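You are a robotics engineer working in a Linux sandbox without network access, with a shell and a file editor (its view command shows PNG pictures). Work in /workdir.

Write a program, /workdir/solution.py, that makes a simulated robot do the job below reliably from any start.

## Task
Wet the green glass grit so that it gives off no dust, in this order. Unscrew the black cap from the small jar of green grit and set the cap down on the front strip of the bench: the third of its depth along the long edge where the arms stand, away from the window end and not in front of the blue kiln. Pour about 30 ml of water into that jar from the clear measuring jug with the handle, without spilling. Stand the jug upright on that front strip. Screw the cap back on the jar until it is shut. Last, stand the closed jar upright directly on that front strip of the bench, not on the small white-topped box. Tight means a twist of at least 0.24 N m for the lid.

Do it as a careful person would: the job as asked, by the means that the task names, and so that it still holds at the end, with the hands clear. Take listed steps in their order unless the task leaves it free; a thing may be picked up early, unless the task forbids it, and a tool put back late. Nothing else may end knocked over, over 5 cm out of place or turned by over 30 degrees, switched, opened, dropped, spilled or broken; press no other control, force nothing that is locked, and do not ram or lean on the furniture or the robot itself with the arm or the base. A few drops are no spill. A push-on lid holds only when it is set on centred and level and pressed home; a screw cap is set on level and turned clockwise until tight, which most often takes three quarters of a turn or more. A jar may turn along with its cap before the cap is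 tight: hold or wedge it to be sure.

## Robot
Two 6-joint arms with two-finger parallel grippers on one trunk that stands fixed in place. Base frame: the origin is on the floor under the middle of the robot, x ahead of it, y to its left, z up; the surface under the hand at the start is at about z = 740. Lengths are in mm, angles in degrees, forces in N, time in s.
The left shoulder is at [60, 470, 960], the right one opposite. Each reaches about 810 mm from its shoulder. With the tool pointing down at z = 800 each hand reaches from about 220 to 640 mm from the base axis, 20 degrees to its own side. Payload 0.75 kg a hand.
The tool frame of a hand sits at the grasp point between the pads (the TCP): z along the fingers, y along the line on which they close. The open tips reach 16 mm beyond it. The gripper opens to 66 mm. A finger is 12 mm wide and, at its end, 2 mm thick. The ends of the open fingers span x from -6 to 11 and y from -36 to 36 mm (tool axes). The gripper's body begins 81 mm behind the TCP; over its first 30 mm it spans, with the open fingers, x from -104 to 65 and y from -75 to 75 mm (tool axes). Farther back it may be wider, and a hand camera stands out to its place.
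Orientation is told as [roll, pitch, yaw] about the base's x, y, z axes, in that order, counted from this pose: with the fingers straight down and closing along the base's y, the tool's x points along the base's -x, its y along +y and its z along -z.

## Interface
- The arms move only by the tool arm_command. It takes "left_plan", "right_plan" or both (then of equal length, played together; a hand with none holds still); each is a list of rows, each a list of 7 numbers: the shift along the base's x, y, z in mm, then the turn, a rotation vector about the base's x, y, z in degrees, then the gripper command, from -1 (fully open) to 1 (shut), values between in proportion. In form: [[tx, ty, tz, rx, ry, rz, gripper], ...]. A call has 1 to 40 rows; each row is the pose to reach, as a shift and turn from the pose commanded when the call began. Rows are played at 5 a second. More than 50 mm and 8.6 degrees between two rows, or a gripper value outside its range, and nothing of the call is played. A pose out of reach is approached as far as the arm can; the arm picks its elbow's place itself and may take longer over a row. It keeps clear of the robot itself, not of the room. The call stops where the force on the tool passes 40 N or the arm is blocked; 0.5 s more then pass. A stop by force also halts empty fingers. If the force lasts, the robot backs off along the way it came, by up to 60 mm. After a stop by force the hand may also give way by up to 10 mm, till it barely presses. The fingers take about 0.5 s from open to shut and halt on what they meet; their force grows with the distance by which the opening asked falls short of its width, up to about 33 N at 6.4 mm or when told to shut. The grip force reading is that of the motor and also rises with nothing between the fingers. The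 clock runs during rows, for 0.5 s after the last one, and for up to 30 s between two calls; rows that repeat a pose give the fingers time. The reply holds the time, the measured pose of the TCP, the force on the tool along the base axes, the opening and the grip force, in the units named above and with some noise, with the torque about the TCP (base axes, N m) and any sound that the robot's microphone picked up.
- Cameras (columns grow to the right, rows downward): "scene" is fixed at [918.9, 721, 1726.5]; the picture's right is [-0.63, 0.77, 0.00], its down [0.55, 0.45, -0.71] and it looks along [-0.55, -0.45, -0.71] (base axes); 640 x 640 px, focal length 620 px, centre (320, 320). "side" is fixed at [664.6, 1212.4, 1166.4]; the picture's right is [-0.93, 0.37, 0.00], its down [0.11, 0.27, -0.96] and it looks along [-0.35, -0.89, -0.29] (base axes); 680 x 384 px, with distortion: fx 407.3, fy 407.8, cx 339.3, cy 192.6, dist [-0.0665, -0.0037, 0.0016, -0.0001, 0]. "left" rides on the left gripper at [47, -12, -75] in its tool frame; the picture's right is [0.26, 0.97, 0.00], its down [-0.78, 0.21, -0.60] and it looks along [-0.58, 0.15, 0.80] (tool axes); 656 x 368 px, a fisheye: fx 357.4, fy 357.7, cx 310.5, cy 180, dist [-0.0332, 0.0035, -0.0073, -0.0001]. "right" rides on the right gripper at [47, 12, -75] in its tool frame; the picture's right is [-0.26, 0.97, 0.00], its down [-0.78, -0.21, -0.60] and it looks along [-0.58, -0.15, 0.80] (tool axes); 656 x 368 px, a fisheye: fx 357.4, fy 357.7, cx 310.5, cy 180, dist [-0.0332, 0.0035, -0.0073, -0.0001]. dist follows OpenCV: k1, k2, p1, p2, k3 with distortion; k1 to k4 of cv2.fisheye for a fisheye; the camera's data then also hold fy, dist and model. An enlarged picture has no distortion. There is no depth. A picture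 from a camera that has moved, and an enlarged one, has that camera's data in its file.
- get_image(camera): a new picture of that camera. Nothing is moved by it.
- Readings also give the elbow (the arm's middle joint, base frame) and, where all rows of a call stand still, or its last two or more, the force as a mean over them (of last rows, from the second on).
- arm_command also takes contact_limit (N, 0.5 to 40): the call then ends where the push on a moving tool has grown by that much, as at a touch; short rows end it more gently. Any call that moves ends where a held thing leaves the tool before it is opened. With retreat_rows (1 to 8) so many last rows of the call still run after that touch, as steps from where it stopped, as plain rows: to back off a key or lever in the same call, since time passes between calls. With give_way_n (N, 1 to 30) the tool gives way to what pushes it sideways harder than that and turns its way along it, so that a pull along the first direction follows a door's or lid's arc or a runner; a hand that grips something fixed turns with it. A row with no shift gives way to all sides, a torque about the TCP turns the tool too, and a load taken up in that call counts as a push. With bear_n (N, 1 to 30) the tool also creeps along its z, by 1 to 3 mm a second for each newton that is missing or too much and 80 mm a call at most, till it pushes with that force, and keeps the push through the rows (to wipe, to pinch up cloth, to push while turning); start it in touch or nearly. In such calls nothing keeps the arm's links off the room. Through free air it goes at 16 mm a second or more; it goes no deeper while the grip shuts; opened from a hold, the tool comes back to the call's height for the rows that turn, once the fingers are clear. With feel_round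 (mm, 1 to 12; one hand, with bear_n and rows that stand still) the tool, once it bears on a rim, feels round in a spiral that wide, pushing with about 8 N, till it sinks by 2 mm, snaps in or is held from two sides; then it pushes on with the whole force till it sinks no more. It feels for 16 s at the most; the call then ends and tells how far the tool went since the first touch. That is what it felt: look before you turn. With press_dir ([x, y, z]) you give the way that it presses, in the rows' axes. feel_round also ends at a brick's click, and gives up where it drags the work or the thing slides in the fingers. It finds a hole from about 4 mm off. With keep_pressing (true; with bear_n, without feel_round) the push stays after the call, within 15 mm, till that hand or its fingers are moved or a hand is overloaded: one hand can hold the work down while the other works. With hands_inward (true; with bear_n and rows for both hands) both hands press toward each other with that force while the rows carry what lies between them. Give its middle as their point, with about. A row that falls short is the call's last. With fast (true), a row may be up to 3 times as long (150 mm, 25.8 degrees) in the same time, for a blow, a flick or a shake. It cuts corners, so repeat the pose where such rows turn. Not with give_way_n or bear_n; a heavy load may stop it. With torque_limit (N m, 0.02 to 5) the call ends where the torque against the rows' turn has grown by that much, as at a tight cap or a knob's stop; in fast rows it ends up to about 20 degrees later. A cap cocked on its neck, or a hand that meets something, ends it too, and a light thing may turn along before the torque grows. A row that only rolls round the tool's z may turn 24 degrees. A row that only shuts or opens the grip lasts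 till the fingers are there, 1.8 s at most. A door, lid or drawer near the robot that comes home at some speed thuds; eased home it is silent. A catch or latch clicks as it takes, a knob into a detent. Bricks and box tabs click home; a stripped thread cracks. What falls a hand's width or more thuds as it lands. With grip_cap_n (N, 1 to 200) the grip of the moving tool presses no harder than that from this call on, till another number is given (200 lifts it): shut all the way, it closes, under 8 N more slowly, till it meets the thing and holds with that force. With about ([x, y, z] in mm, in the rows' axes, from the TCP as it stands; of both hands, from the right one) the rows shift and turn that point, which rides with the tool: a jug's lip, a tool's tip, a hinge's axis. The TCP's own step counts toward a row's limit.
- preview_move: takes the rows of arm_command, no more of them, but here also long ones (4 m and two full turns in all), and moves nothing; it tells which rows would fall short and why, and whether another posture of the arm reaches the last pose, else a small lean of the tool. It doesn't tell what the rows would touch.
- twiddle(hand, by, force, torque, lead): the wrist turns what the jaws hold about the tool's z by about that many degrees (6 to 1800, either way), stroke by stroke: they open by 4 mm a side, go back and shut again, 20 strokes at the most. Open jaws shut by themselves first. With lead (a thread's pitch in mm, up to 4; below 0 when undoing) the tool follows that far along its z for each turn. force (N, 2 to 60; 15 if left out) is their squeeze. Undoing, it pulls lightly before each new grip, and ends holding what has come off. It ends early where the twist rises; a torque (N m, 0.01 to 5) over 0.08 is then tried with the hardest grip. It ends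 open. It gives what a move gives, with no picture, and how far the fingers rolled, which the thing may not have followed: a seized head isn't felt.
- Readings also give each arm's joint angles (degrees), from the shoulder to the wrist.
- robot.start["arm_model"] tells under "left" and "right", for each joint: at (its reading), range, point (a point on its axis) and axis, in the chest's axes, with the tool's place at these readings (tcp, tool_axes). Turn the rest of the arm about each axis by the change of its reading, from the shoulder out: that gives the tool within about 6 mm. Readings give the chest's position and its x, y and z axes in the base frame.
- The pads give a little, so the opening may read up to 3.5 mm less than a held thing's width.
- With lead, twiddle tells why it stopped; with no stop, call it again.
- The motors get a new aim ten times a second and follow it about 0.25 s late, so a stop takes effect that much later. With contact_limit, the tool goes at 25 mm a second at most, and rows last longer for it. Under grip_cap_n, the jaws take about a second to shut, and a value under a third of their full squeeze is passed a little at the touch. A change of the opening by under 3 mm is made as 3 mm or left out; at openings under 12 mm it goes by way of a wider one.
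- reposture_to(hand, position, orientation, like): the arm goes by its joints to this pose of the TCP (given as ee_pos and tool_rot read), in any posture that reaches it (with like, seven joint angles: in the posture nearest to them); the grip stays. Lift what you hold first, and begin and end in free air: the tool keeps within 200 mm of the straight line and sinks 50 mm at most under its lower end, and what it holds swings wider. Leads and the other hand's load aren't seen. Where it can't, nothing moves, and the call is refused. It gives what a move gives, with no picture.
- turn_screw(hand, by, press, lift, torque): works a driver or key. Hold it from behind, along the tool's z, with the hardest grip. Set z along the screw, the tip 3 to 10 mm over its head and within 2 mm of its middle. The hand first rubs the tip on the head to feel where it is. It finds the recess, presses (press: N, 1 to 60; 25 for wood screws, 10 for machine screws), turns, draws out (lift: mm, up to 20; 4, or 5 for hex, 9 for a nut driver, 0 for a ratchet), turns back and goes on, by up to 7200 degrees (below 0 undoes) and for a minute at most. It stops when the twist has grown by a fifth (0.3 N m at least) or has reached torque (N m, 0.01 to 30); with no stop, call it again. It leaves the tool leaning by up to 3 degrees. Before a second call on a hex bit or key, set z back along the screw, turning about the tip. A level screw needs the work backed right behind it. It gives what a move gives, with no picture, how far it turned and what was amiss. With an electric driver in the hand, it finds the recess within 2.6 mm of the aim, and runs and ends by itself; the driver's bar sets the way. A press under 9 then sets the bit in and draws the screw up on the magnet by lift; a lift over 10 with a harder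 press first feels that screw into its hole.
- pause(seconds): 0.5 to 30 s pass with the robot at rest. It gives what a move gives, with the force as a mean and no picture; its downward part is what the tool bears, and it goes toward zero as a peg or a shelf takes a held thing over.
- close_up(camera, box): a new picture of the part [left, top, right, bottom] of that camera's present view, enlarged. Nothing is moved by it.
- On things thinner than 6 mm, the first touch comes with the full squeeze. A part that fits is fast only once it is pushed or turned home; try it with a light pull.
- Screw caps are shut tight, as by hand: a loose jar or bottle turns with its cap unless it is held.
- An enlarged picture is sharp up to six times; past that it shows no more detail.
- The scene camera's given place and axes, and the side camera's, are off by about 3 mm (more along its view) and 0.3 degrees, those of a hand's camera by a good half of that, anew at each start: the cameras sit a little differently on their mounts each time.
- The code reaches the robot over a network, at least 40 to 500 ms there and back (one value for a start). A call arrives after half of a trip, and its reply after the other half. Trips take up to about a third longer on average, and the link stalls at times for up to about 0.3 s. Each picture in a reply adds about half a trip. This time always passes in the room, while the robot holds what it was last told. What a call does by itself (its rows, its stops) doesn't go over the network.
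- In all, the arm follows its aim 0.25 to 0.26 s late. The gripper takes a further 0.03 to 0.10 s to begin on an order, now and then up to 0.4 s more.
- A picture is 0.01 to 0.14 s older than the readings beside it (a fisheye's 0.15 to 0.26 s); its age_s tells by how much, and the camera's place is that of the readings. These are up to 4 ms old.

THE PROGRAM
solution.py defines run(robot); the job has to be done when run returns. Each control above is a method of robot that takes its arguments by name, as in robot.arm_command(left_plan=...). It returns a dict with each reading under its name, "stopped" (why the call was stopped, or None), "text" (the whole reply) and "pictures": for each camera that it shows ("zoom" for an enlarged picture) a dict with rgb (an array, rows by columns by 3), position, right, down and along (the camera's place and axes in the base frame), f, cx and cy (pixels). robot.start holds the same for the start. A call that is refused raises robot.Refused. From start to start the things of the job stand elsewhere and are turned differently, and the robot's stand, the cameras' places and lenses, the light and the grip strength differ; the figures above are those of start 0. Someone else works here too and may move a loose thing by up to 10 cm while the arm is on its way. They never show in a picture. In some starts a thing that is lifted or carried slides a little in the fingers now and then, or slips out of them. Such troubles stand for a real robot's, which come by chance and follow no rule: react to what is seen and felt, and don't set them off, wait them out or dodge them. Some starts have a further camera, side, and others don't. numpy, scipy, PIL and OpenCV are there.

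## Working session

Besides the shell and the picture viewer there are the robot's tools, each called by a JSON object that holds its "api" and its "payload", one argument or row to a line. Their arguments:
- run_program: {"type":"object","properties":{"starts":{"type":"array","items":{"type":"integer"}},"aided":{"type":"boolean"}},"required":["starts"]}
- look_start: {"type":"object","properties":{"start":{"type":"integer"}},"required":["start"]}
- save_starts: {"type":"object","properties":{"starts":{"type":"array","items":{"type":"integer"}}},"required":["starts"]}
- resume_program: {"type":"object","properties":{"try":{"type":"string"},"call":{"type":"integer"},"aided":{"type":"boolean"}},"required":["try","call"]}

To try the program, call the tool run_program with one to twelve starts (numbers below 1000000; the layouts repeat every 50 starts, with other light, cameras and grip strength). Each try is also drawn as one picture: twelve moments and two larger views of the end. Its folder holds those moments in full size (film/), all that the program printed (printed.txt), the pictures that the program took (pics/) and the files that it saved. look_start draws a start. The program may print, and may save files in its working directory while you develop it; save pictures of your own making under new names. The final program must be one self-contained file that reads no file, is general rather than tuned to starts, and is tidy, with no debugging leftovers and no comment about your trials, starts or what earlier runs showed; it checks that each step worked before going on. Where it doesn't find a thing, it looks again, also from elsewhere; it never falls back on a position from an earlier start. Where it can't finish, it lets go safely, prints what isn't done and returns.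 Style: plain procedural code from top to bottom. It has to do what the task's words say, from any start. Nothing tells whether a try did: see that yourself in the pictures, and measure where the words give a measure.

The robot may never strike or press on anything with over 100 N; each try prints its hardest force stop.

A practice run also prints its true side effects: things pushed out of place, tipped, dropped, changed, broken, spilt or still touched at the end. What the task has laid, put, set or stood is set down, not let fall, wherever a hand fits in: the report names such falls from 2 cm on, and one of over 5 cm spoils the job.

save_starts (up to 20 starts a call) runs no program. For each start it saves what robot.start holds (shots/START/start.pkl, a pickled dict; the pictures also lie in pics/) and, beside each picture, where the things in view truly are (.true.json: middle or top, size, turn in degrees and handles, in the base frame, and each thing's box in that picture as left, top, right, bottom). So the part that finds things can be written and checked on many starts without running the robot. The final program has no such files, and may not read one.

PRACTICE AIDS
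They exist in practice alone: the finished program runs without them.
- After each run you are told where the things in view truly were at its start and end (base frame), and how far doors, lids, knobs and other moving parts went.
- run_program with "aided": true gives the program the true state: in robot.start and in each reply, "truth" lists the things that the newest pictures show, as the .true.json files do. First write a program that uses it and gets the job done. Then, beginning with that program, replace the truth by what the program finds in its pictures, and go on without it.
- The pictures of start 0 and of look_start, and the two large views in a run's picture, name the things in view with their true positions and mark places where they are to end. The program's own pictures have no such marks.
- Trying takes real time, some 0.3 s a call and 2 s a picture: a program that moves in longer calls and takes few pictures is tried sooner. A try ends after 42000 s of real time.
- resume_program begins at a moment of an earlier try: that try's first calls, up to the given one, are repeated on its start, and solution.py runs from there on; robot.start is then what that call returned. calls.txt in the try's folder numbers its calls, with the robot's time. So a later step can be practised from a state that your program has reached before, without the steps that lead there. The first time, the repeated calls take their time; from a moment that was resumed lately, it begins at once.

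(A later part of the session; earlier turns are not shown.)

```bash
cd /workdir; wc -l arm.py see.py job.py; cat job.py
```

```text
  342 arm.py
  311 see.py
  769 job.py
 1422 total
from see import *
from devt import checkpoint  # dev

SPOUT = np.array([-68., 0., 132.5])
PIVOT = np.array([-20., 0., 120.])
MOUTH = 74.5
TOP_GRIP = 19.5
RIM_GRIP = 128.
STROKE = 90.
JAR_FLOOR = 2.4
DOSE = 30.
SAFE_TILT = 55.
SETBACK = 23.5
CLEARANCE = 2.5
LOOKS = {'jar': (38, 70, .45), 'cap': (7, 50, .5), 'jug': (75, 150, .36)}


def outline_of(name):
    return {'jar': shut_jar_outline if S['shut'] else open_jar_outline, 'cap': cap_outline, 'jug': jug_outline}[name]


def examine(camera, name, around, reach=15, leeway=0.):
    """Place and axes of a thing from a close look round a point, or None."""
    middle, radius, least = LOOKS[name]
    P, R, match = locate(zoom(camera, around + middle * UP, radius), outline_of(name), around, reach)
    print('   examine', camera, name, P, P - around, round(bearing(R[:, 0])), round(match, 2))  # dev
    return (P, R) if match > least - leeway else None


def search(camera, name, around):
    """Looks closely at whatever resembles the thing on the bench or the box round a point."""
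    wide = look(camera) if camera in SHOULDER else zoom(camera, around + 60 * UP, 260)
    outline = jug_body_outline if name == 'jug' else outline_of(name)
    levels = [BENCH] if name == 'jug' else sorted([BENCH, BOX_TOP], key=lambda z: abs(z - around[2]))
    for z in levels:
        for P in scan(wide, outline, at_height(around, z), 170, 3.)[:3]:
            found = examine(camera, name, P)
            if found:
                return found


def overhead(hand, point, spin=0.):
    """Fingers down at the point, leaning outward where the arm would not reach otherwise."""
    return aim(course_to(hand, point), 90 - max(norm((point - SHOULDER[hand])[:2]) - 555, 0) / 3, spin)


def rise(hand):
    """Lifts the hand over everything that stands on the front strip."""
    P, R = pose(hand)
    for z in {'left': (1000, 960), 'right': (940, 910)}[hand]:
        if P[2] < z - 25 and inverse(hand, at_height(P, z), R)[1] < 2:
            return move(hand, at_height(P, z), R, step=40, relax=False)


def go(hand, P, R, like):
    rise(hand)
    reposture(hand, inverse(hand, P, R, np.array(like, float))[0])


def hover(hand, point, z, back=0., spin=0.):
    place = at_height(point, z) - back * heading(course_to(hand, point))
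    go(hand, place, overhead(hand, place, spin), [joints(hand)[0], 10, 90, 0, 70, spin if hand == 'right' else -spin])


def find(hand, name, expected=True):
    """Looks down at a thing, from other viewpoints too, until it is found; returns its axes."""
    gape(hand, 66)
    for back, aside in ((140, 0), (190, 90), (190, -90), (70, 0)):
        around = S[name]
        hover(hand, around + aside * heading(course_to(hand, around) + 90), BENCH + 325, back)
        found = expected and examine(hand, name, around, 25) or search(hand, name, around)
        if found:
            S[name] = at_height(found[0], min(BENCH, BOX_TOP, key=lambda z: abs(z - found[0][2])))
            return found[1]
        expected = search('scene', name, around)
        if expected:
            S[name] = expected[0]
    raise Stuck('the %s is nowhere to be seen' % name)


def grip(hand, what, least, most):
    width = fingers(hand, 0, 5)
    if not least < width < most:
        raise Missed('the %s hand did not get hold of the %s' % (hand, what))
    S['holds'][hand] = what, width


def withdraw(hand):
    """Opens the fingers as far as they were before, and backs off along them."""
    S['holds'][hand] = None, 0.
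    if opening(hand) < S['gape'][hand] - 3:
        fingers(hand, S['gape'][hand])
    P, R = pose(hand)
    for back in (65, 45):
        if P[2] < 930 and inverse(hand, P - back * R[:, 2] + 10 * UP, R)[1] < 5:
            return move(hand, P - back * R[:, 2] + 10 * UP, R, step=22)


def gape(hand, width):
    S['gape'][hand] = width
    if abs(opening(hand) - width) > 3:
        fingers(hand, width, 1)


def lower(hand, P, R, short, **options):
    """Goes down toward P until a touch; False if it stays far short. Friction can feel like a touch, so it tries again."""
    for _ in range(3):
        if not move(hand, P, R, **options) or pose(hand)[0][2] < P[2] + short:
            return True
    return False


def set_down(hand, P, R):
    """Lowers what the hand holds until it stands, which is expected with the tool at P."""
    move(hand, P + 24 * UP, R, relax=False)
    lower(hand, P - 10 * UP, R, 19, step=4, contact_limit=8)
    withdraw(hand)


def calibrate(hand, back, z):
    box = at_height(S['box'], BOX_TOP)
    for further, aside in ((0, 0), (-30, 50), (30, -50), (-60, 0)):
        hover(hand, box + aside * heading(course_to(hand, box) + 90), z, back + further)
        if sight_box(hand):
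            return
        if S['sights'][hand]:
            moved = find_box(S['view'][hand])
            S['box'] = S['box'] if moved is None else moved
    raise Stuck('the %s hand cannot make out the box' % hand)


def survey():
    for camera in ('scene', 'scene', 'right', 'left'):
        S['box'] = find_box(look(camera))
        if S['box'] is not None:
            break
    else:
        raise Missed('the box with the jar is nowhere to be seen')
    box = at_height(S['box'], BOX_TOP)
    x = box[0] + 55
    S.update(level=JAR_FLOOR, poured=0., tilt=66., jar=box, jug=at_height(box + [0, 285, 0], BENCH), park=at_height(box + [10, -165, 0], BENCH),
             stand=np.array([x, max(box[1] + 265, 470 - np.sqrt(max(490 ** 2 - (x - 60) ** 2, 0))), BENCH]))
    calibrate('right', 120, 1056)
    calibrate('left', 240, 1080)


def confirm_jug(hand):
    """Checks, by this hand's camera or else the fixed one, that the jug has not been moved."""
    for camera in (hand, 'scene'):
        found = examine(camera, 'jug', S['jug'], leeway=.06)
        if found and norm((found[0] - S['jug'])[:2]) < 16:
            return
    raise Missed('the jug was not where it had been seen')


def turn_jug(wanted):
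    """Takes the jug by its rim and stands it on its place with the handle the wanted way."""
    foot, handle, options = S['jug'], S['handle'], []
    short = wrap(wanted - handle)
    for side in (50, 90, 130, -50, -90, -130):
        for swing in (short, short - 360 * np.sign(short), 0):
            for flip in (90, -90):
                A, B = (P + 58 * heading(a + side) + RIM_GRIP * UP for P, a in ((foot, handle), (S['stand'], handle + swing)))
                spin = wrap(course_to('left', A) - handle - side - flip)
                end = spin - swing + course_to('left', B) - course_to('left', A)
                far = max(norm((P - SHOULDER['left'])[:2]) for P in (A, B))
                cost = 9 * max(abs(spin), abs(end), 160) + 3 * max(far, 520) + .3 * abs(swing) + .1 * abs(spin)
                options.append((cost + 300 * (abs(wrap(short - swing)) > 8), A, B, spin, swing))
    _, A, B, spin, swing = min(options, key=lambda option: option[0])
    print('   rim', A, B, spin, swing)  # dev
    gape('left', 44)
    hover('left', A, A[2] + 90, spin=spin)
    R = overhead('left', A, spin)
    move('left', A + 50 * UP, R, within=8, relax=False)
    confirm_jug('left')
    if not lower('left', A, R, 8, step=5, contact_limit=15):
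        raise Missed('a finger met the jug')
    grip('left', 'rim', 1.5, 9)
    shift('left', 32 * UP, step=12)
    upright, above = aim(course_to('left', A), 90, spin), S['stand'] + 28 * UP
    move('left', above + A - foot, upright, step=25)
    turns = [turn(swing * s * UP) for s in eased(int(abs(swing) / 7.5) + 1)]
    follow('left', through('left', [(above + T @ (A - foot), T @ upright) for T in turns]))
    S['jug'] = S['stand']
    set_down('left', B, turns[-1] @ upright)


def ready_jug():
    """Sees to it that the jug stands clear of the jar, with its handle where the left hand can take it."""
    wanted = course_to('left', S['stand']) + 102
    for _ in range(4):
        S['handle'] = bearing(find('left', 'jug', 'handle' in S)[:, 0])
        if norm(S['jug'] - S['stand']) < 25 and abs(wrap(S['handle'] - wanted)) < 10:
            return
        turn_jug(wanted)
    raise Stuck('the jug does not come to stand where its handle can be taken')


def take_top(name, spin):
    """Grips the loose cap, or the jar by its top, from above with the right hand."""
    part = 'cap' if name == 'cap' or S['shut'] else 'jar'
    below = CAP_SEAT * UP * (name == 'jar')
    gape('right', 66)
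    hover('right', S[name], (S[name] + below)[2] + 105, spin=spin)
    for _ in range(4):
        top, R = S[name] + below, overhead('right', S[name], spin)
        move('right', top + 52 * UP, R, relax=False)
        found = examine('right', part, top if part == 'cap' else S[name])
        if not found:
            withdraw('right')
            find('right', name)
            raise Missed('the %s was not where it had been seen' % name)
        top = found[0] + below * (part == 'jar')
        S[name] = at_height(top, S[name][2])
        if norm((top - pose('right')[0])[:2]) < 6:
            break
    move('right', top + TOP_GRIP * UP, R, step=10, within=2)
    S['sag'] = sag_of('right')
    grip('right', name, *((39, 46) if part == 'cap' else (33, 46)))


def carry_jar(goal):
    """Stands the jar, whose top the right hand holds, at the goal."""
    P, height = pose('right')[0], pose('right')[0][2] - S['jar'][2]
    R = overhead('right', goal, joints('right')[5])
    shift('right', (BOX_TOP + height + 36 - P[2]) * UP, step=12)
    move('right', at_height(goal, BOX_TOP + height + 30), R, step=25)
    S['jar'] = goal
    set_down('right', goal + height * UP, R)


def centre_jar():
    """Puts the jar back on the middle of the box, where the left hand has room to hold it."""
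    calibrate('right', 120, 1056)
    find('right', 'jar')
    if norm(S['jar'] - at_height(S['box'], BOX_TOP)) > 12:
        take_top('jar', 0)
        carry_jar(at_height(S['box'], BOX_TOP))


def jar_pose(back, up):
    R = aim(course_to('left', S['jar']) + 11, 20, 180)
    return S['jar'] + (38 + up) * UP - (3 + back) * R[:, 2], R


def hold_jar():
    """Grips the jar from the side with the left hand."""
    gape('left', 66)
    go('left', *jar_pose(90, 120), [66, 25, 90, 70, -22, 115])
    sight_box('left')
    for back, up in ((90, 120), (60, 12)):
        if up < 100:
            move('left', *jar_pose(back, up), relax=False)
        found = examine('left', 'jar', S['jar'], leeway=.08 * (up < 100))
        if not found or norm(found[0] - at_height(S['box'], BOX_TOP)) > 16:
            withdraw('left')
            calibrate('left', 240, 1080)
            centre_jar()
            raise Missed('the jar was not in the middle of the box')
        S['jar'] = at_height(found[0], BOX_TOP)
    move('left', *jar_pose(38, 0), within=3, relax=False)
    move('left', *jar_pose(0, 0), step=12, within=3)
    grip('left', 'jar', 46, 54)
    P, R = pose('left')
    S['clasp'] = R.T @ (at_height(P, BOX_TOP + 2) - P)


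def look_at_collar(spread):
    """A picture from the hand that holds the jar, which also tells where the jar now is."""
    picture, (P, R) = look('left'), pose('left')
    S['jar'] = P + R @ S['clasp']
    foot, _, match = fit([picture], near_collar_outline, S['jar'], LEVEL, [spread, spread, .8, 0, 0, 0], sided=True)
    print('   collar', foot, foot - S['jar'], round(match, 2))  # dev
    if match > .43:
        S['jar'], S['clasp'] = foot, R.T @ (foot - P)
    return picture


def cap_gap(guess, spread):
    """Where the cap's lower rim is, measured from the jar's foot, or None."""
    picture = look_at_collar(min(spread, 2))
    for widen in (1, 2):
        rim, _, match = fit([picture], skirt_outline, S['jar'] + guess, LEVEL,
                            widen * np.array([spread, spread, 1.2, 0, 0, 0]), sided=True)
        print('   gap', rim - S['jar'], 'guess', guess, round(match, 2))  # dev
        if match > .38:
            S['pairing'] = joints('right'), read_pose('right')[0] - rim
            return rim - S['jar']


def disagreement():
    """How far the right arm's idea of a place on the level lay from the left one's when they last met at the jar."""
    q, offset = S['pairing']
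    return at_height(offset + forward('right', q, S['errors']['right'])[0] - forward('right', q)[0], 0)


def clear_spin():
    """The right hand's spin from which a clockwise stroke keeps its fingers off the left hand's camera."""
    passing = course_to('right', S['jar']) + 90 - bearing(-pose('left')[1][:, 2])
    return wrap(2 * passing) / 2 - 90 - STROKE / 2


def unload():
    """Takes back whatever push the right hand has built up on the cap."""
    follow('right', [joints('right')], sag=S['sag'])


def regrip(spin, place):
    """Lets go of the cap on the jar, turns the wrist to this angle and grips the cap again at the place."""
    unload()
    S['holds']['right'] = None, 0.
    fingers('right', 51)
    roll('right', spin - joints('right')[5])
    centre('right', 0, place, 2)
    grip('right', 'jar', 39, 46)


def comes_off(lift):
    """Pulls the cap up a little and looks whether the jar stays behind; if it does not, lets the cap down again."""
    P, R = pose('right')
    move('right', P + lift * UP, R, step=4)
    gap = cap_gap(pose('right')[0] - P + 68.5 * UP, 2.5)
    print('   pulled', pose('right')[0] - P, gap)  # dev
    if gap is not None and gap[2] > 72:
        S['shut'], S['cap'] = False, S['jar']
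        S['holds']['right'] = 'cap', opening('right')
        return True
    move('right', P, R, step=4)
    return False


def unscrew():
    """Undoes the cap stroke by stroke until it can be lifted off the neck."""
    hold_jar()
    take_top('jar', clear_spin() + STROKE)
    start, spin = pose('right')[0], joints('right')[5]
    roll('right', -16, step=2, relax=False)
    roll('right', 16 - STROKE, rise=1)
    for strokes, lift in (((1, 2, 3), 12), ((3, 3), 9), ((3, 3), 14)):
        for done in strokes:
            regrip(spin, start + .7 * done * UP)
            roll('right', -STROKE, rise=1)
        if comes_off(lift):
            return
    unload()
    raise Missed('the cap did not come off')


def park_cap():
    spin = joints('right')[5]
    shift('right', (940 - pose('right')[0][2]) * UP)
    R = overhead('right', S['park'], spin)
    move('right', at_height(S['park'], 930), R)
    S['cap'] = S['park']
    set_down('right', S['park'] + TOP_GRIP * UP, R)


def cap_on_jar():
    """Looks whether the cap is on the jar, where it may also have fallen from the fingers."""
    gape('right', 66)
    hover('right', S['jar'], BENCH + 325, 140)
    picture = zoom('right', S['jar'] + 38 * UP, 70)
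    capped, bare = (locate(picture, outline, S['jar'], 20)[2] for outline in (shut_jar_outline, open_jar_outline))
    print('   capped', round(capped, 2), round(bare, 2))  # dev
    if max(capped, bare) > .55:
        S['shut'] = capped > bare
    return S['shut']


def open_jar():
    if cap_on_jar():
        unscrew()
    else:
        find('right', 'cap')
        take_top('cap', 0)
    park_cap()
< truncated lines 381-395 >
...5, 70, -125.]),
                                   'level': (115, 27, 55, 170, [10, 25, 100, 45, 70, -125.]),
                                   'front': (pour_course(), 66, 175, 150, [40, 10, 110, 0, 70, 0.])}[view]
    reposture('right', inverse('right', S['jar'] + up * UP - back * heading(course), aim(course, dip), np.array(like))[0])


def handle_pose(back, up):
    R = aim(S['handle'] - 90, 6)
    return S['jug'] + 95 * heading(S['handle']) + (98 + up) * UP + (4 - back) * R[:, 2], R


def take_jug():
    """Grips the jug's handle with the left hand, while the right one checks that the jug is still there."""
    gape('left', 36)
    go('left', *handle_pose(60, 140), [30, 5, 150, 5, -65, 0])
    confirm_jug('right')
    move('left', *handle_pose(45, 0), within=4)
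    confirm_jug('right')
    move('left', *handle_pose(0, 0), step=12, within=4)
    grip('left', 'handle', 3, 12)
    P, R = pose('left')
    S['hang'] = R.T @ (S['jug'] - P), R.T @ turn(S['handle'] * UP) @ turn([0, -2.5, 0])
    S['taken'] = P, R
    shift('left', 28 * UP, step=8, relax=False)


def jug_pose():
    (P, R), (p, r) = pose('left'), S['hang']
    return P + R @ p, R @ r


def spout_goal(height):
    """Where the spout has to be for its lip to lie just inside the jar's near rim."""
    return S['jar'] + (MOUTH + height) * UP + SETBACK * heading(pour_course())


def pour_pose(tilt, height):
    """The left hand's pose that tips the jug by this much with its spout so high over the jar's rim."""
    J, (p, r) = turn(pour_course() * UP) @ turn([0, -tilt, 0]), S['hang']
    return spout_goal(height) - J @ SPOUT - J @ r.T @ p, J @ r.T


def frame_jar():
    """A picture of the jar and the jug over it, shifted so that the jar shows where it is known to stand."""
    foot, J = jug_pose()
    picture = zoom('right', (foot + J @ PIVOT + S['jar'] + 30 * UP) / 2, 135)
    jar, _, match = locate(picture, open_jar_outline, S['jar'], 12)
    print('   frame', jar - S['jar'], across(picture, jar, jar - S['jar']), round(match, 2))  # dev
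    if match < .4:
        raise Missed('the jar is no longer where it was')
    return shifted(picture, across(picture, jar + 60 * UP, S['jar'] - jar), LEVEL, jar)


def sight_jug(pictures):
    """How the jug hangs in the fingers, and how far that moves the spout; one picture only corrects what it can tell."""
    (foot, J), (hand, R) = jug_pose(), pose('left')
    spout = foot + J @ SPOUT

    def outline(eye):
        return jug_outline(eye + PIVOT) - np.r_[PIVOT, 0, 0, 0]
    slides = [down * J[:, 2] + deeper * R[:, 2] for down in (0, 12) for deeper in (0, 12)][:len(pictures) ** 2]
    P, K, match = max((fit(pictures, outline, foot + J @ PIVOT - slide, J, [4, 4, 4, 2, 2, 2]) for slide in slides),
                      key=lambda f: f[2])
    change = P + K @ (SPOUT - PIVOT) - spout
    print('   jug', change, rotvec(K @ J.T), round(match, 2), [round(match_at(p, outline, P, K), 2) for p in pictures])  # dev
    if match < .22:
        raise Missed('the jug cannot be made out over the jar')
    if len(pictures) == 1:
        change, K = across(pictures[0], spout, change), J
    return (R.T @ (spout + change - K @ SPOUT - hand), R.T @ K), norm(change)


def spout_place(q):
    """Where the spout is at these joint angles, and how far the jug is tipped."""
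    (P, R), (p, r) = forward('left', q, S['errors']['left']), S['hang']
    P = P + pose('left')[0] - forward('left', joints('left'), S['errors']['left'])[0]
    return np.r_[P + R @ (p + r @ SPOUT), np.degrees(np.arccos(min((R @ r)[2, 2], 1)))]


def tipped(q, height, tilt):
    """The joint angles q with the wrist changed to give this height of the spout and tilt of the jug."""
    goal, wrist = np.r_[spout_goal(height), tilt], np.eye(6)[3:]

    def miss(x):
        return np.r_[(spout_place(q + x @ wrist) - goal) * [1, 1, 2, 10], .05 * x]
    return q + least_squares(miss, np.zeros(3)).x @ wrist


def glide(start, end, rows):
    """A joint path so gentle at both ends that the water does not slosh."""
    return [start + (end - start) * (1 - np.cos(np.pi * k / rows)) / 2 for k in range(1, rows + 1)]


def ready_pose(height):
    """Joint angles from which the wrist alone tips the jug into the pouring pose, with the water still far from the lip."""
    return tipped(inverse('left', *pour_pose(71, CLEARANCE))[0], height, SAFE_TILT)


def aim_spout():
    """Sights the spout from the front and from the side and brings it down to the jar's rim."""
    watch('front')
    front = frame_jar()
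    watch('level')
    S['hang'] = sight_jug([front, frame_jar()])[0]
    goal = ready_pose(16)
    for rows in (8, 3, 3, 3):
        follow('left', glide(joints('left'), goal, rows), relax=False)
        print('   arm miss', goal - joints('left'))  # dev
        if abs(goal - joints('left'))[:3].max() < .28:
            break
    follow('left', glide(joints('left'), tipped(joints('left'), CLEARANCE + 4, SAFE_TILT), 6))
    S['hang'] = sight_jug([frame_jar()])[0]


def bring_jug():
    shift('left', 130 * UP, relax=False)
    travel('left', inverse('left', *pour_pose(0, 160), np.array([48, 35, 85, 5, -25, 0.]))[0], step=30)
    follow('left', through('left', [pour_pose(45 * s, 160 - 120 * s) for s in eased(11)]), relax=False)
    follow('left', glide(joints('left'), ready_pose(22), 12))


def back_off():
    """Tips the jug back and lifts its spout clear of the jar."""
    q = joints('left')
    back = tipped(q, spout_place(q)[2] - spout_goal(0)[2] + 3, SAFE_TILT)
    follow('left', glide(q, back, 8) + glide(back, tipped(back, 22, SAFE_TILT), 6), relax=False)


def dash(tilt):
    """Tips the jug this far for a moment: a slow trickle would spatter."""
    q = joints('left')
    peak = tipped(q, CLEARANCE, tilt)
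    rise = glide(q, peak, int((tilt - spout_place(q)[3]) / 1.3) + 2)
    follow('left', rise + [peak] * 2 + glide(peak, tipped(peak, CLEARANCE, tilt - 7), 5), relax=False)


def pour():
    """Pours dash by dash, judging each tilt from what the last one gave. False if the jug shifts in the fingers."""
    width, tilt, wanted = opening('left'), S['tilt'] - 3, 0.
    while tilt < 88:
        before = S['poured']
        dash(tilt)
        time.sleep(1)
        S['tilt'], S['poured'] = tilt, max(gauge(), before + .7 * wanted * (before > 15))
        print('   DASH tilt', round(tilt, 2), 'now', spout_place(joints('left')) - np.r_[spout_goal(0), 0], 'level', round(S['level'], 1), 'ml', round(S['poured'], 1))  # dev
        if S['poured'] > DOSE - 4:
            return True
        if sight_jug([frame_jar()])[1] > 4.5 or abs(opening('left') - width) > .45:
            return False
        gain = max(S['poured'] - before, 1.5)
        wanted = min(DOSE - 1 - S['poured'], 16 + 1.5 * gain)
        tilt += np.log(np.expm1(wanted / 10) / -np.expm1(-gain / 10)) / 1.12
    raise Stuck('the water in the jar does not rise to 30 ml')


def jar_wall():
    picture = zoom('right', S['jar'] + 42 * UP, 60)
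    foot = fit([picture], open_jar_outline, S['jar'], LEVEL, [1.5, 1.5, 1.5, 0, 0, 0])[0]
    return unrolled(picture, S['jar'] + across(picture, foot, foot - S['jar']))


def gauge():
    """Reads from the water's height how much the jar holds; the grit takes up part of the room."""
    now, alike = register(S['wall'], jar_wall())
    print('   alike', round(alike, 2))  # dev
    if alike < .6:
        raise Missed('the jar is no longer where it was')
    S['level'] = water_line(S['wall'], now, S['least'])
    return np.interp(S['level'], [3, 22.5, 42], [0, 20.5, 60])


def return_jug():
    if spout_place(joints('left'))[3] > SAFE_TILT - 8:
        back_off()
    if spout_place(joints('left'))[3] > 15:
        follow('left', glide(joints('left'), inverse('left', *pour_pose(45, 45))[0], 12), relax=False)
        follow('left', through('left', [pour_pose(45 * (1 - s), 45 + 115 * s) for s in eased(10)]))
    P, R = S['taken']
    R = turn(2.5 * R[:, 2]) @ R
    if pose('left')[0][2] > P[2] + 80:
        travel('left', inverse('left', P + 130 * UP, R, np.array([30, 5, 140, 5, -55, 0.]))[0], step=30)
    set_down('left', P, R)


def fill_jar():
    for attempt in range(6):
        aim_spout()
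        if attempt == 0:
            S['wall'], S['least'] = jar_wall(), S['level']
        if pour():
            return
        back_off()
    raise Missed('the jug keeps shifting in the fingers')


def wet_grit():
    rise('right')
    watch('high')
    sight_box('right')
    ready_jug()
    found = examine('right', 'jar', S['jar'])
    if not found or norm(found[0] - at_height(S['box'], BOX_TOP)) > 16:
        centre_jar()
        raise Missed('the jar was not in the middle of the box')
    S['jar'] = at_height(found[0], BOX_TOP)
    zoom('right', S['jug'] + 25 * UP, 75), zoom('scene', S['jug'] + 25 * UP, 75), zoom('left', S['jug'] + 25 * UP, 75)  # dev
    take_jug()
    checkpoint('jug')  # dev
    bring_jug()
    checkpoint('brought')  # dev
    fill_jar()
    checkpoint('poured')  # dev


def stand_jug():
    if S['holds']['left'][0]:
        return_jug()
    watch('high')
    find('left', 'jug')
    zoom('right', S['jug'] + 25 * UP, 75), zoom('scene', S['jug'] + 25 * UP, 75), zoom('left', S['jug'] + 25 * UP, 75)  # dev
    if norm(S['jug'] - S['stand']) > 40:
        ready_jug()


def held_rim():
    P, R = pose('right')
    return P + TOP_GRIP * R[:, 2]


def sink(by):
    """Lowers the right hand by its shoulder alone, which leaves the other joints where their friction holds them."""
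    shoulder, drop = np.eye(6)[1], np.degrees(by / norm((held_rim() - SHOULDER['right'])[:2]))
    follow('right', [joints('right') + drop * s * shoulder for s in np.linspace(.2, 1, 5)], relax=False,
           sag=np.where(shoulder, S['sag'], sag_of('right')))


def bring_cap():
    """Hangs the held cap just over the jar's neck; returns the jar's foot as the right arm reckons it."""
    _, axes, match = fit([look('right')], cap_outline, held_rim(), LEVEL, [2, 2, 2, 2, 2, 0])
    print('   cap', rotvec(axes), round(match, 2))  # dev
    if match < .4 or norm(rotvec(axes)[:2]) > 8:
        raise Missed('the cap sits askew in the fingers')
    look_at_collar(2)
    foot = S['jar'] + disagreement()
    print('   disagreement', disagreement())  # dev
    hover('right', foot, foot[2] + 160, spin=clear_spin())
    R = overhead('right', foot, clear_spin())
    move('right', foot + 100 * UP - TOP_GRIP * R[:, 2], R, step=15, relax=False)
    move('right', foot + 79.5 * UP - TOP_GRIP * R[:, 2], R, step=4)
    S['sag'] = sag_of('right')
    for _ in range(4):
        gap = cap_gap(held_rim() - foot, 3.5)
        if gap is not None:
            return held_rim() - gap
        sink(3)
    raise Missed('the cap cannot be made out over the jar')


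def seat_cap(foot):
    """Lowers the cap over the neck, centring it by what the hand at the jar sees; returns where to grip it.

    On the rim it is only pushed lightly, since more would cock it. Sinking draws the hand in, so it aims a little beyond.
    """
    outward = heading(course_to('right', foot))
    for attempt in range(7):
        centre('right', TOP_GRIP, (foot + .2 * max((held_rim() - foot)[2] - MOUTH, 0) * outward)[:2], .45)
        height = (held_rim() - foot)[2]
        sink(max(height - (77.5 if attempt == 0 else 66.5 if height < 72.3 else 70.5 - attempt / 2), 0))
        gap = cap_gap(held_rim() - foot, 1.5)
        if gap is None:
            break
        if attempt and gap[2] < 70.5:
            return at_height(pose('right')[0], foot[2] + CAP_SEAT + TOP_GRIP)
        sight = S['jar'] + gap - S['view']['left']['position']
        foot = held_rim() - gap - sight * np.clip(MOUTH - gap[2], -2.5, 0) / sight[2] * (attempt > 0)
    unload()
    raise Missed('the cap does not go over the neck')


def screw_down(place):
    """Turns the seated cap stroke by stroke until it resists, and does so again when gripped afresh."""
    spin, turned, resisted = joints('right')[5], 0, 0
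    for stroke in range(9):
        resisted = resisted + 1 if roll('right', STROKE, rise=-1, step=4, torque_limit=.3) else 0
        turned += joints('right')[5] - spin
        if stroke == 0:
            unload()
            if comes_off(10):
                raise Missed('the thread did not take')
            S['shut'] = True
        regrip(spin, place)
        if resisted == 2:
            break
    else:
        raise Missed('the cap does not get tight')
    checkpoint('tight')  # dev
    light = slit(look_at_collar(1), S['jar'])
    print('   turned', round(turned), 'slit', round(light, 2))  # dev
    if turned < 180 or light > .26:
        raise Missed('the cap jams before it is down')


def shut_jar():
    if cap_on_jar():
        open_jar()
    hold_jar()
    take_top('cap', clear_spin())
    shift('right', (BOX_TOP + 150 - pose('right')[0][2]) * UP)
    checkpoint('picked')  # dev
    screw_down(seat_cap(bring_cap()))
    withdraw('left')


def stand_jar():
    if not S['holds']['right'][0]:
        find('right', 'jar')
        take_top('jar', 0)
    carry_jar(S['park'])
    find('right', 'jar')
    if norm(S['jar'] - S['park']) > 40:
        raise Missed('the jar does not stand where it was set down')
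    rise('left')


def free_hand(hand):
    held, (P, R) = S['holds'][hand][0], pose(hand)
    if held == 'cap':
        park_cap()
    elif held == 'handle':
        return_jug()
    elif held == 'rim':
        set_down(hand, at_height(P, BENCH + RIM_GRIP), R)
    else:
        withdraw(hand)


def clear_hand(hand):
    if not S['holds'][hand][0]:
        hover(hand, np.array([330., 330. if hand == 'left' else -330., 0.]), 1050)


def let_go():
    """Sets down whatever the hands carry and takes them clear, as far as that can be done."""
    for action in (free_hand, clear_hand):
        for hand in ('right', 'left'):
            try:
                action(hand)
            except Stuck as trouble:
                print('While letting go: %s.' % trouble)


STEPS = [(survey, 'finding the jar'),
         (ready_jug, 'making room beside the jar'),
         (open_jar, 'unscrewing the cap and setting it down'),
         (wet_grit, 'pouring the water'),
         (stand_jug, 'standing the jug on the front strip'),
         (shut_jar, 'screwing the cap back on'),
         (stand_jar, 'standing the jar on the front strip')]


def work(steps):
    for done, (step, _) in enumerate(steps):
        for attempt in range(5):
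            try:
                step()
                checkpoint(step.__name__)  # dev
                break
            except Stuck as trouble:
                print('TROUBLE', step.__name__, trouble)  # dev
                let_go()
                if attempt == 4 or not isinstance(trouble, Missed):
                    print('Stopped: %s. Not done: %s.' % (trouble, '; '.join(words for _, words in steps[done:])))
                    return
    print('Done: about %.0f ml of water are in the jar, and it is shut.' % S['poured'])


def run(robot):
    begin(robot)
    work(STEPS)
```

```bash
cd /workdir; cat arm.py
```

```text
import time

import cv2
import numpy as np
from scipy.optimize import least_squares
from scipy.spatial.transform import Rotation

UP = np.array([0., 0., 1.])
DOWNWARD = np.diag([-1., 1., -1.])
LEVEL = np.eye(3)
JOINTS = [0, 1, 3, 4, 5, 6]
SLACK = np.array([.08, .9, .2, .1, .06, .12])
SHOULDER = {'left': np.array([60., 470., 0.]), 'right': np.array([60., -470., 0.])}
BENCH = 740.
BOX_TOP = BENCH + 66
CAP_SEAT = 64.5
S = {}


class Stuck(Exception):
    """The job cannot go on."""


class Missed(Stuck):
    """A step did not work and is worth another try."""


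def turn(vector):
    return cv2.Rodrigues(np.radians(np.array(vector, float)))[0]


def rotvec(matrix):
    return Rotation.from_matrix(matrix).as_rotvec(degrees=True)


def norm(v):
    return float(np.linalg.norm(v))


def wrap(degrees):
    return (degrees + 180) % 360 - 180


def heading(degrees):
    a = np.radians(degrees)
    return np.stack([np.cos(a), np.sin(a), 0 * a], -1)


def bearing(v):
    return float(np.degrees(np.arctan2(v[1], v[0])))


def course_to(hand, point):
    return bearing(point - SHOULDER[hand])


def at_height(point, z):
    return np.array([point[0], point[1], z], float)


def aim(course, dip, roll=0.):
    """Tool axes whose fingers point along a compass course, dipped below level and rolled."""
    return turn([0, 0, course]) @ turn([0, dip - 90, 0]) @ DOWNWARD @ turn([0, 0, roll])


def forward(hand, q, errors=None):
    """Tool pose at joint angles q; errors are six joint offsets, a tool shift and a base shift."""
    model = S['model'][hand]
    angles = q - model['at'] + (0 if errors is None else errors[:6])
    R, t = np.eye(3), np.zeros(3)
    for axis, angle, point in zip(model['axis'], angles, model['point']):
        step = turn(axis * angle)
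        t, R = t + R @ (point - step @ point), R @ step
    P, R = R @ model['tcp'] + t, R @ model['tool']
    return (P, R) if errors is None else (P + R @ errors[6:9] + errors[9:], R)


def joints(hand):
    return np.array(S['now'][hand + '_joint angles'])[JOINTS]


def opening(hand):
    return S['now'][hand + '_opening']


def read_pose(hand):
    now = S['now']
    return (np.array(now[hand + '_ee_pos']),
            Rotation.from_euler('xyz', now[hand + '_tool_rot'], degrees=True).as_matrix() @ DOWNWARD)


def pose(hand):
    """The read tool pose with the calibration applied."""
    q = joints(hand)
    (P, R), (P0, R0), (P1, R1) = read_pose(hand), forward(hand, q), forward(hand, q, S['errors'][hand])
    return P + P1 - P0, R1 @ R0.T @ R


def inverse(hand, P, R, seed=None):
    """Joint angles nearest to the seed that give this pose, and how far they miss it."""
    low, high = S['model'][hand]['range'].T + np.outer([1, -1], [5, 1.5, 5, 5, 3, 5])
    seed = np.clip(joints(hand) if seed is None else seed, low + .1, high - .1)

    def miss(q):
        p, r = forward(hand, q, S['errors'][hand])
        return np.r_[p - P, 4 * rotvec(r @ R.T)]
    fit = least_squares(miss, seed, bounds=(low, high), xtol=1e-5, max_nfev=40)
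    return fit.x, norm(fit.fun)


def call(control, **arguments):
    try:
        reply = getattr(S['robot'], control)(**arguments)
    except S['robot'].Refused as refusal:
        raise Missed(str(refusal))
    if 'left_ee_pos' in reply:
        S['now'] = reply
    S['moved'] |= {hand for hand in SHOULDER if hand + '_plan' in arguments or arguments.get('hand') == hand}
    return reply


def check_hold(hand):
    what, width = S['holds'][hand]
    if what and opening(hand) < width / 3:
        S['holds'][hand] = None, 0.
        raise Missed('the %s slipped out of the %s hand' % (what, hand))


def sag_of(hand):
    """How far the command has to lead the joints for them to stay where they are."""
    return S['aim'][hand] - joints(hand) - S['slack'][hand]


def follow(hand, path, relax=True, sag=None, **options):
    """Moves through the joint angles of the path, taking up each joint's friction as it reverses."""
    q, slack = joints(hand), S['slack'][hand]
    sag = sag_of(hand) if sag is None else sag
    stations = [(S['aim'][hand], slack)]
    for before, after in zip([q] + list(path), path):
        slack = np.clip(slack + 8 * (after - before), -SLACK, SLACK)
        last, goal = stations[-1][0], after + sag + slack
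        (P0, R0), (P1, R1) = forward(hand, last), forward(hand, goal)
        n = int(max(norm(P1 - P0) / 46, norm(rotvec(R1 @ R0.T)) / 8.2)) + 1
        stations += [(last + (goal - last) * k / n, slack) for k in range(1, n + 1)]
    stations = stations[1:] + [stations[-1], (path[-1] + sag, 0 * slack)] * relax
    while stations:
        (P0, R0), rows, played = forward(hand, S['aim'][hand]), [], [S['aim'][hand]]
        while stations and len(rows) < 40 and (not rows or norm(rows[-1][3:6]) < 165):
            goal, slack = stations.pop(0)
            P, R = forward(hand, goal)
            rows.append([*map(float, P - P0), *map(float, rotvec(R @ R0.T)), S['grip'][hand]])
            played.append(goal)
        reply = call('arm_command', **{hand + '_plan': rows}, **options)
        S['aim'][hand], S['slack'][hand] = goal, slack
        if 'measured one' in reply['text']:
            S['aim'][hand], S['slack'][hand] = joints(hand), np.zeros(6)
        elif reply['stopped']:
            way = np.concatenate([np.linspace(a, b, 9) for a, b in zip(played, played[1:])])
            P, R = read_pose(hand)
            S['aim'][hand] = min(way, key=lambda q: norm(forward(hand, q)[0] - P) + norm(rotvec(forward(hand, q)[1] @ R.T)))
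            S['slack'][hand] = np.zeros(6)
        elif 'out of reach' in reply['text']:
            S['aim'][hand], stations = joints(hand) + sag + S['slack'][hand], []
        check_hold(hand)
        if reply['stopped']:
            break
    return reply['stopped']


def eased(n):
    """Fractions of a move that starts and ends gently and takes n rows at full speed."""
    speed = np.ones(n) if n < 3 else np.r_[.3, .7, np.ones(n - 2), .7, .3]
    return np.cumsum(speed) / speed.sum()


def through(hand, poses):
    """Joint path through the poses."""
    path = [joints(hand)]
    for P, R in poses:
        q, miss = inverse(hand, P, R, path[-1])
        if miss > 6:
            raise Missed('the %s arm cannot reach %s' % (hand, np.round(P)))
        path.append(q)
    return path[1:]


def move(hand, P, R, step=30., swing=6., within=None, **options):
    """Moves the tool along a straight line; with within, corrects until it is that near."""
    for _ in range(4):
        P0, R0 = forward(hand, joints(hand), S['errors'][hand])
        P1 = P + P0 - pose(hand)[0]
        twist = rotvec(R @ R0.T)
        n = int(max(norm(P1 - P0) / step, norm(twist) / swing)) + 1
        path = through(hand, [(P0 + (P1 - P0) * s, turn(twist * s) @ R0) for s in eased(n)])
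        stopped = follow(hand, path, **options)
        if stopped or within is None or norm((pose(hand)[0] - P) * [1, 1, .5]) < within:
            break
    return stopped


def shift(hand, by, **options):
    P, R = pose(hand)
    return move(hand, P + by, R, **options)


def travel(hand, q, step=40., swing=7.5):
    """Moves all joints evenly to q."""
    q0 = joints(hand)
    poses = [forward(hand, q0 + (q - q0) * s) for s in np.linspace(0, 1, 11)]
    pace = max(max(norm(a[0] - b[0]) / step, norm(rotvec(a[1] @ b[1].T)) / swing) for a, b in zip(poses, poses[1:]))
    return follow(hand, [q0 + (q - q0) * s for s in eased(int(10 * pace) + 1)])


def reposture(hand, q):
    """Goes to q by the joints, also where the wrist has to bend the other way."""
    P, R = forward(hand, q)
    orientation = Rotation.from_matrix(R @ DOWNWARD).as_euler('xyz', degrees=True)
    try:
        reply = call('reposture_to', hand=hand, position=P.tolist(), orientation=orientation.tolist(),
                     like=np.insert(q, 2, 0).tolist())
    except Missed:
        print('   REFUSED', q - joints(hand))  # dev
        if q[4] * joints(hand)[4] < 0:
            raise
        return travel(hand, q)
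    S['aim'][hand] = joints(hand) if reply['stopped'] else q
    S['slack'][hand] = np.clip(S['aim'][hand] - joints(hand), -SLACK, SLACK)
    check_hold(hand)
    return reply['stopped']


def roll(hand, angle, rise=0., step=8., **options):
    """Turns the last joint alone (clockwise from above is positive), rising as a thread would."""
    q, (P, R) = joints(hand), forward(hand, joints(hand), S['errors'][hand])
    change = inverse(hand, P + rise * UP, R)[0] - q + np.eye(6)[5] * angle
    n = int(abs(angle) / step) + 1
    return follow(hand, [q + change * k / n for k in range(1, n + 1)], **options)


def fingers(hand, width, rows=3):
    S['grip'][hand] = float(np.clip(1 - width / 33, -1, 1))
    call('arm_command', **{hand + '_plan': [[0, 0, 0, 0, 0, 0, S['grip'][hand]]] * rows})
    return opening(hand)


def begin(robot):
    start = robot.start
    S.clear()
    S.update(robot=robot, now=start, view=dict(start['pictures']), model={}, mount={}, errors={}, sights={},
             grip={}, aim={}, slack={}, gape={}, holds={}, moved=set(), shut=True)
    chest = np.array(start['chest position'])
    for hand, model in start['arm_model'].items():
        axis = np.array(model['axis'])[JOINTS]
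        S['model'][hand] = dict(axis=axis / np.linalg.norm(axis, axis=1)[:, None], at=np.array(model['at'])[JOINTS],
                                point=np.array(model['point'])[JOINTS] + chest, tcp=model['tcp'] + chest,
                                range=np.array(model['range'])[JOINTS],
                                tool=Rotation.from_matrix(np.array(model['tool_axes']).T).as_matrix())
        picture, (P, R) = start['pictures'][hand], read_pose(hand)
        S['mount'][hand] = (R.T @ (picture['position'] - P), camera_axes(picture) @ R)
        S['errors'][hand], S['sights'][hand], S['grip'][hand] = np.zeros(12), [], -1.
        S['aim'][hand], S['slack'][hand] = inverse(hand, P, DOWNWARD)[0], np.zeros(6)
        S['gape'][hand], S['holds'][hand] = 66, (None, 0.)


def camera_axes(picture):
    return np.array([picture['right'], picture['down'], picture['along']])


def project(picture, points):
    d = (points - picture['position']) @ camera_axes(picture).T
    x, y, z = d[..., 0], d[..., 1], d[..., 2]
    if picture.get('model') == 'fisheye':
        r, k = np.hypot(x, y) + 1e-9, picture['dist']
        t = np.minimum(np.arctan2(r, z), 1.4)
        scale = t * (1 + k[0] * t ** 2 + k[1] * t ** 4 + k[2] * t ** 6 + k[3] * t ** 8) / r
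    else:
        scale = 1 / np.maximum(z, 1.)
    return np.stack([picture['cx'] + picture['f'] * x * scale,
                     picture['cy'] + picture.get('fy', picture['f']) * y * scale], -1)


def sample(image, uv):
    flat = uv.reshape(-1, 2).astype(np.float32) - .5
    grid = np.resize(flat, (len(flat) // 1024 + 1, 1024, 2))
    values = cv2.remap(image, grid, None, cv2.INTER_LINEAR, borderMode=cv2.BORDER_REPLICATE)
    return values.reshape((-1,) + image.shape[2:])[:len(flat)].reshape(uv.shape[:-1] + image.shape[2:])


def inside(picture, uv, margin=3):
    return ((uv > margin) & (uv < np.array(picture['rgb'].shape[1::-1]) - margin)).all(-1)


def shifted(picture, by, R, about):
    return dict(picture, position=about + by + R @ (picture['position'] - about),
                **{axis: R @ picture[axis] for axis in ('right', 'down', 'along')})


def corrected(camera, picture):
    if camera not in S['model']:
        return picture
    (P0, R0), (P1, R1) = read_pose(camera), pose(camera)
    return shifted(picture, P1 - P0, R1 @ R0.T, P0)


def settle(camera):
    """A picture is older than its readings, so a hand that has just moved has to stand for a moment."""
    if camera in S['moved']:
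        time.sleep(.4)
        S['moved'].clear()


def look(camera):
    settle(camera)
    S['view'][camera] = corrected(camera, call('get_image', camera=camera)['pictures'][camera])
    return S['view'][camera]


def zoom(camera, point, radius):
    """An enlarged picture of what lies within the radius of the point."""
    settle(camera)
    view = S['view'][camera]
    if camera in S['model']:
        (P, R), (place, axes) = pose(camera), S['mount'][camera]
        view = dict(view, position=P + R @ place, **dict(zip(('right', 'down', 'along'), axes @ R.T)))
    size = np.array(view['rgb'].shape[1::-1])
    half = radius * view['f'] / norm(point - view['position'])
    middle = np.clip(project(view, point), 10, size - 10)
    box = np.r_[np.maximum(middle - half, 0), np.minimum(middle + half, size)]
    return corrected(camera, call('close_up', camera=camera, box=box.tolist())['pictures']['zoom'])


def centre(hand, beyond, goal, within):
    """Brings a point beyond the grasp point to the goal by the waist, the wrist and, if a height is given, the elbow."""
    for _ in range(6):
        q, (P, R) = joints(hand), pose(hand)
        miss = goal - (P + beyond * R[:, 2])[:len(goal)]
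        n = 2 if norm(miss[2:]) < 1.5 else 3
        if n == 2 and norm(miss[:2]) < within:
            return
        steps = np.eye(6)[[0, 4, 2][:n]]
        places = [p + beyond * r[:, 2] for p, r in (forward(hand, q + step) for step in (0, *steps))]
        follow(hand, [q + np.linalg.solve((places[1:] - places[0])[:, :n].T, miss[:n]) @ steps], relax=False)
```

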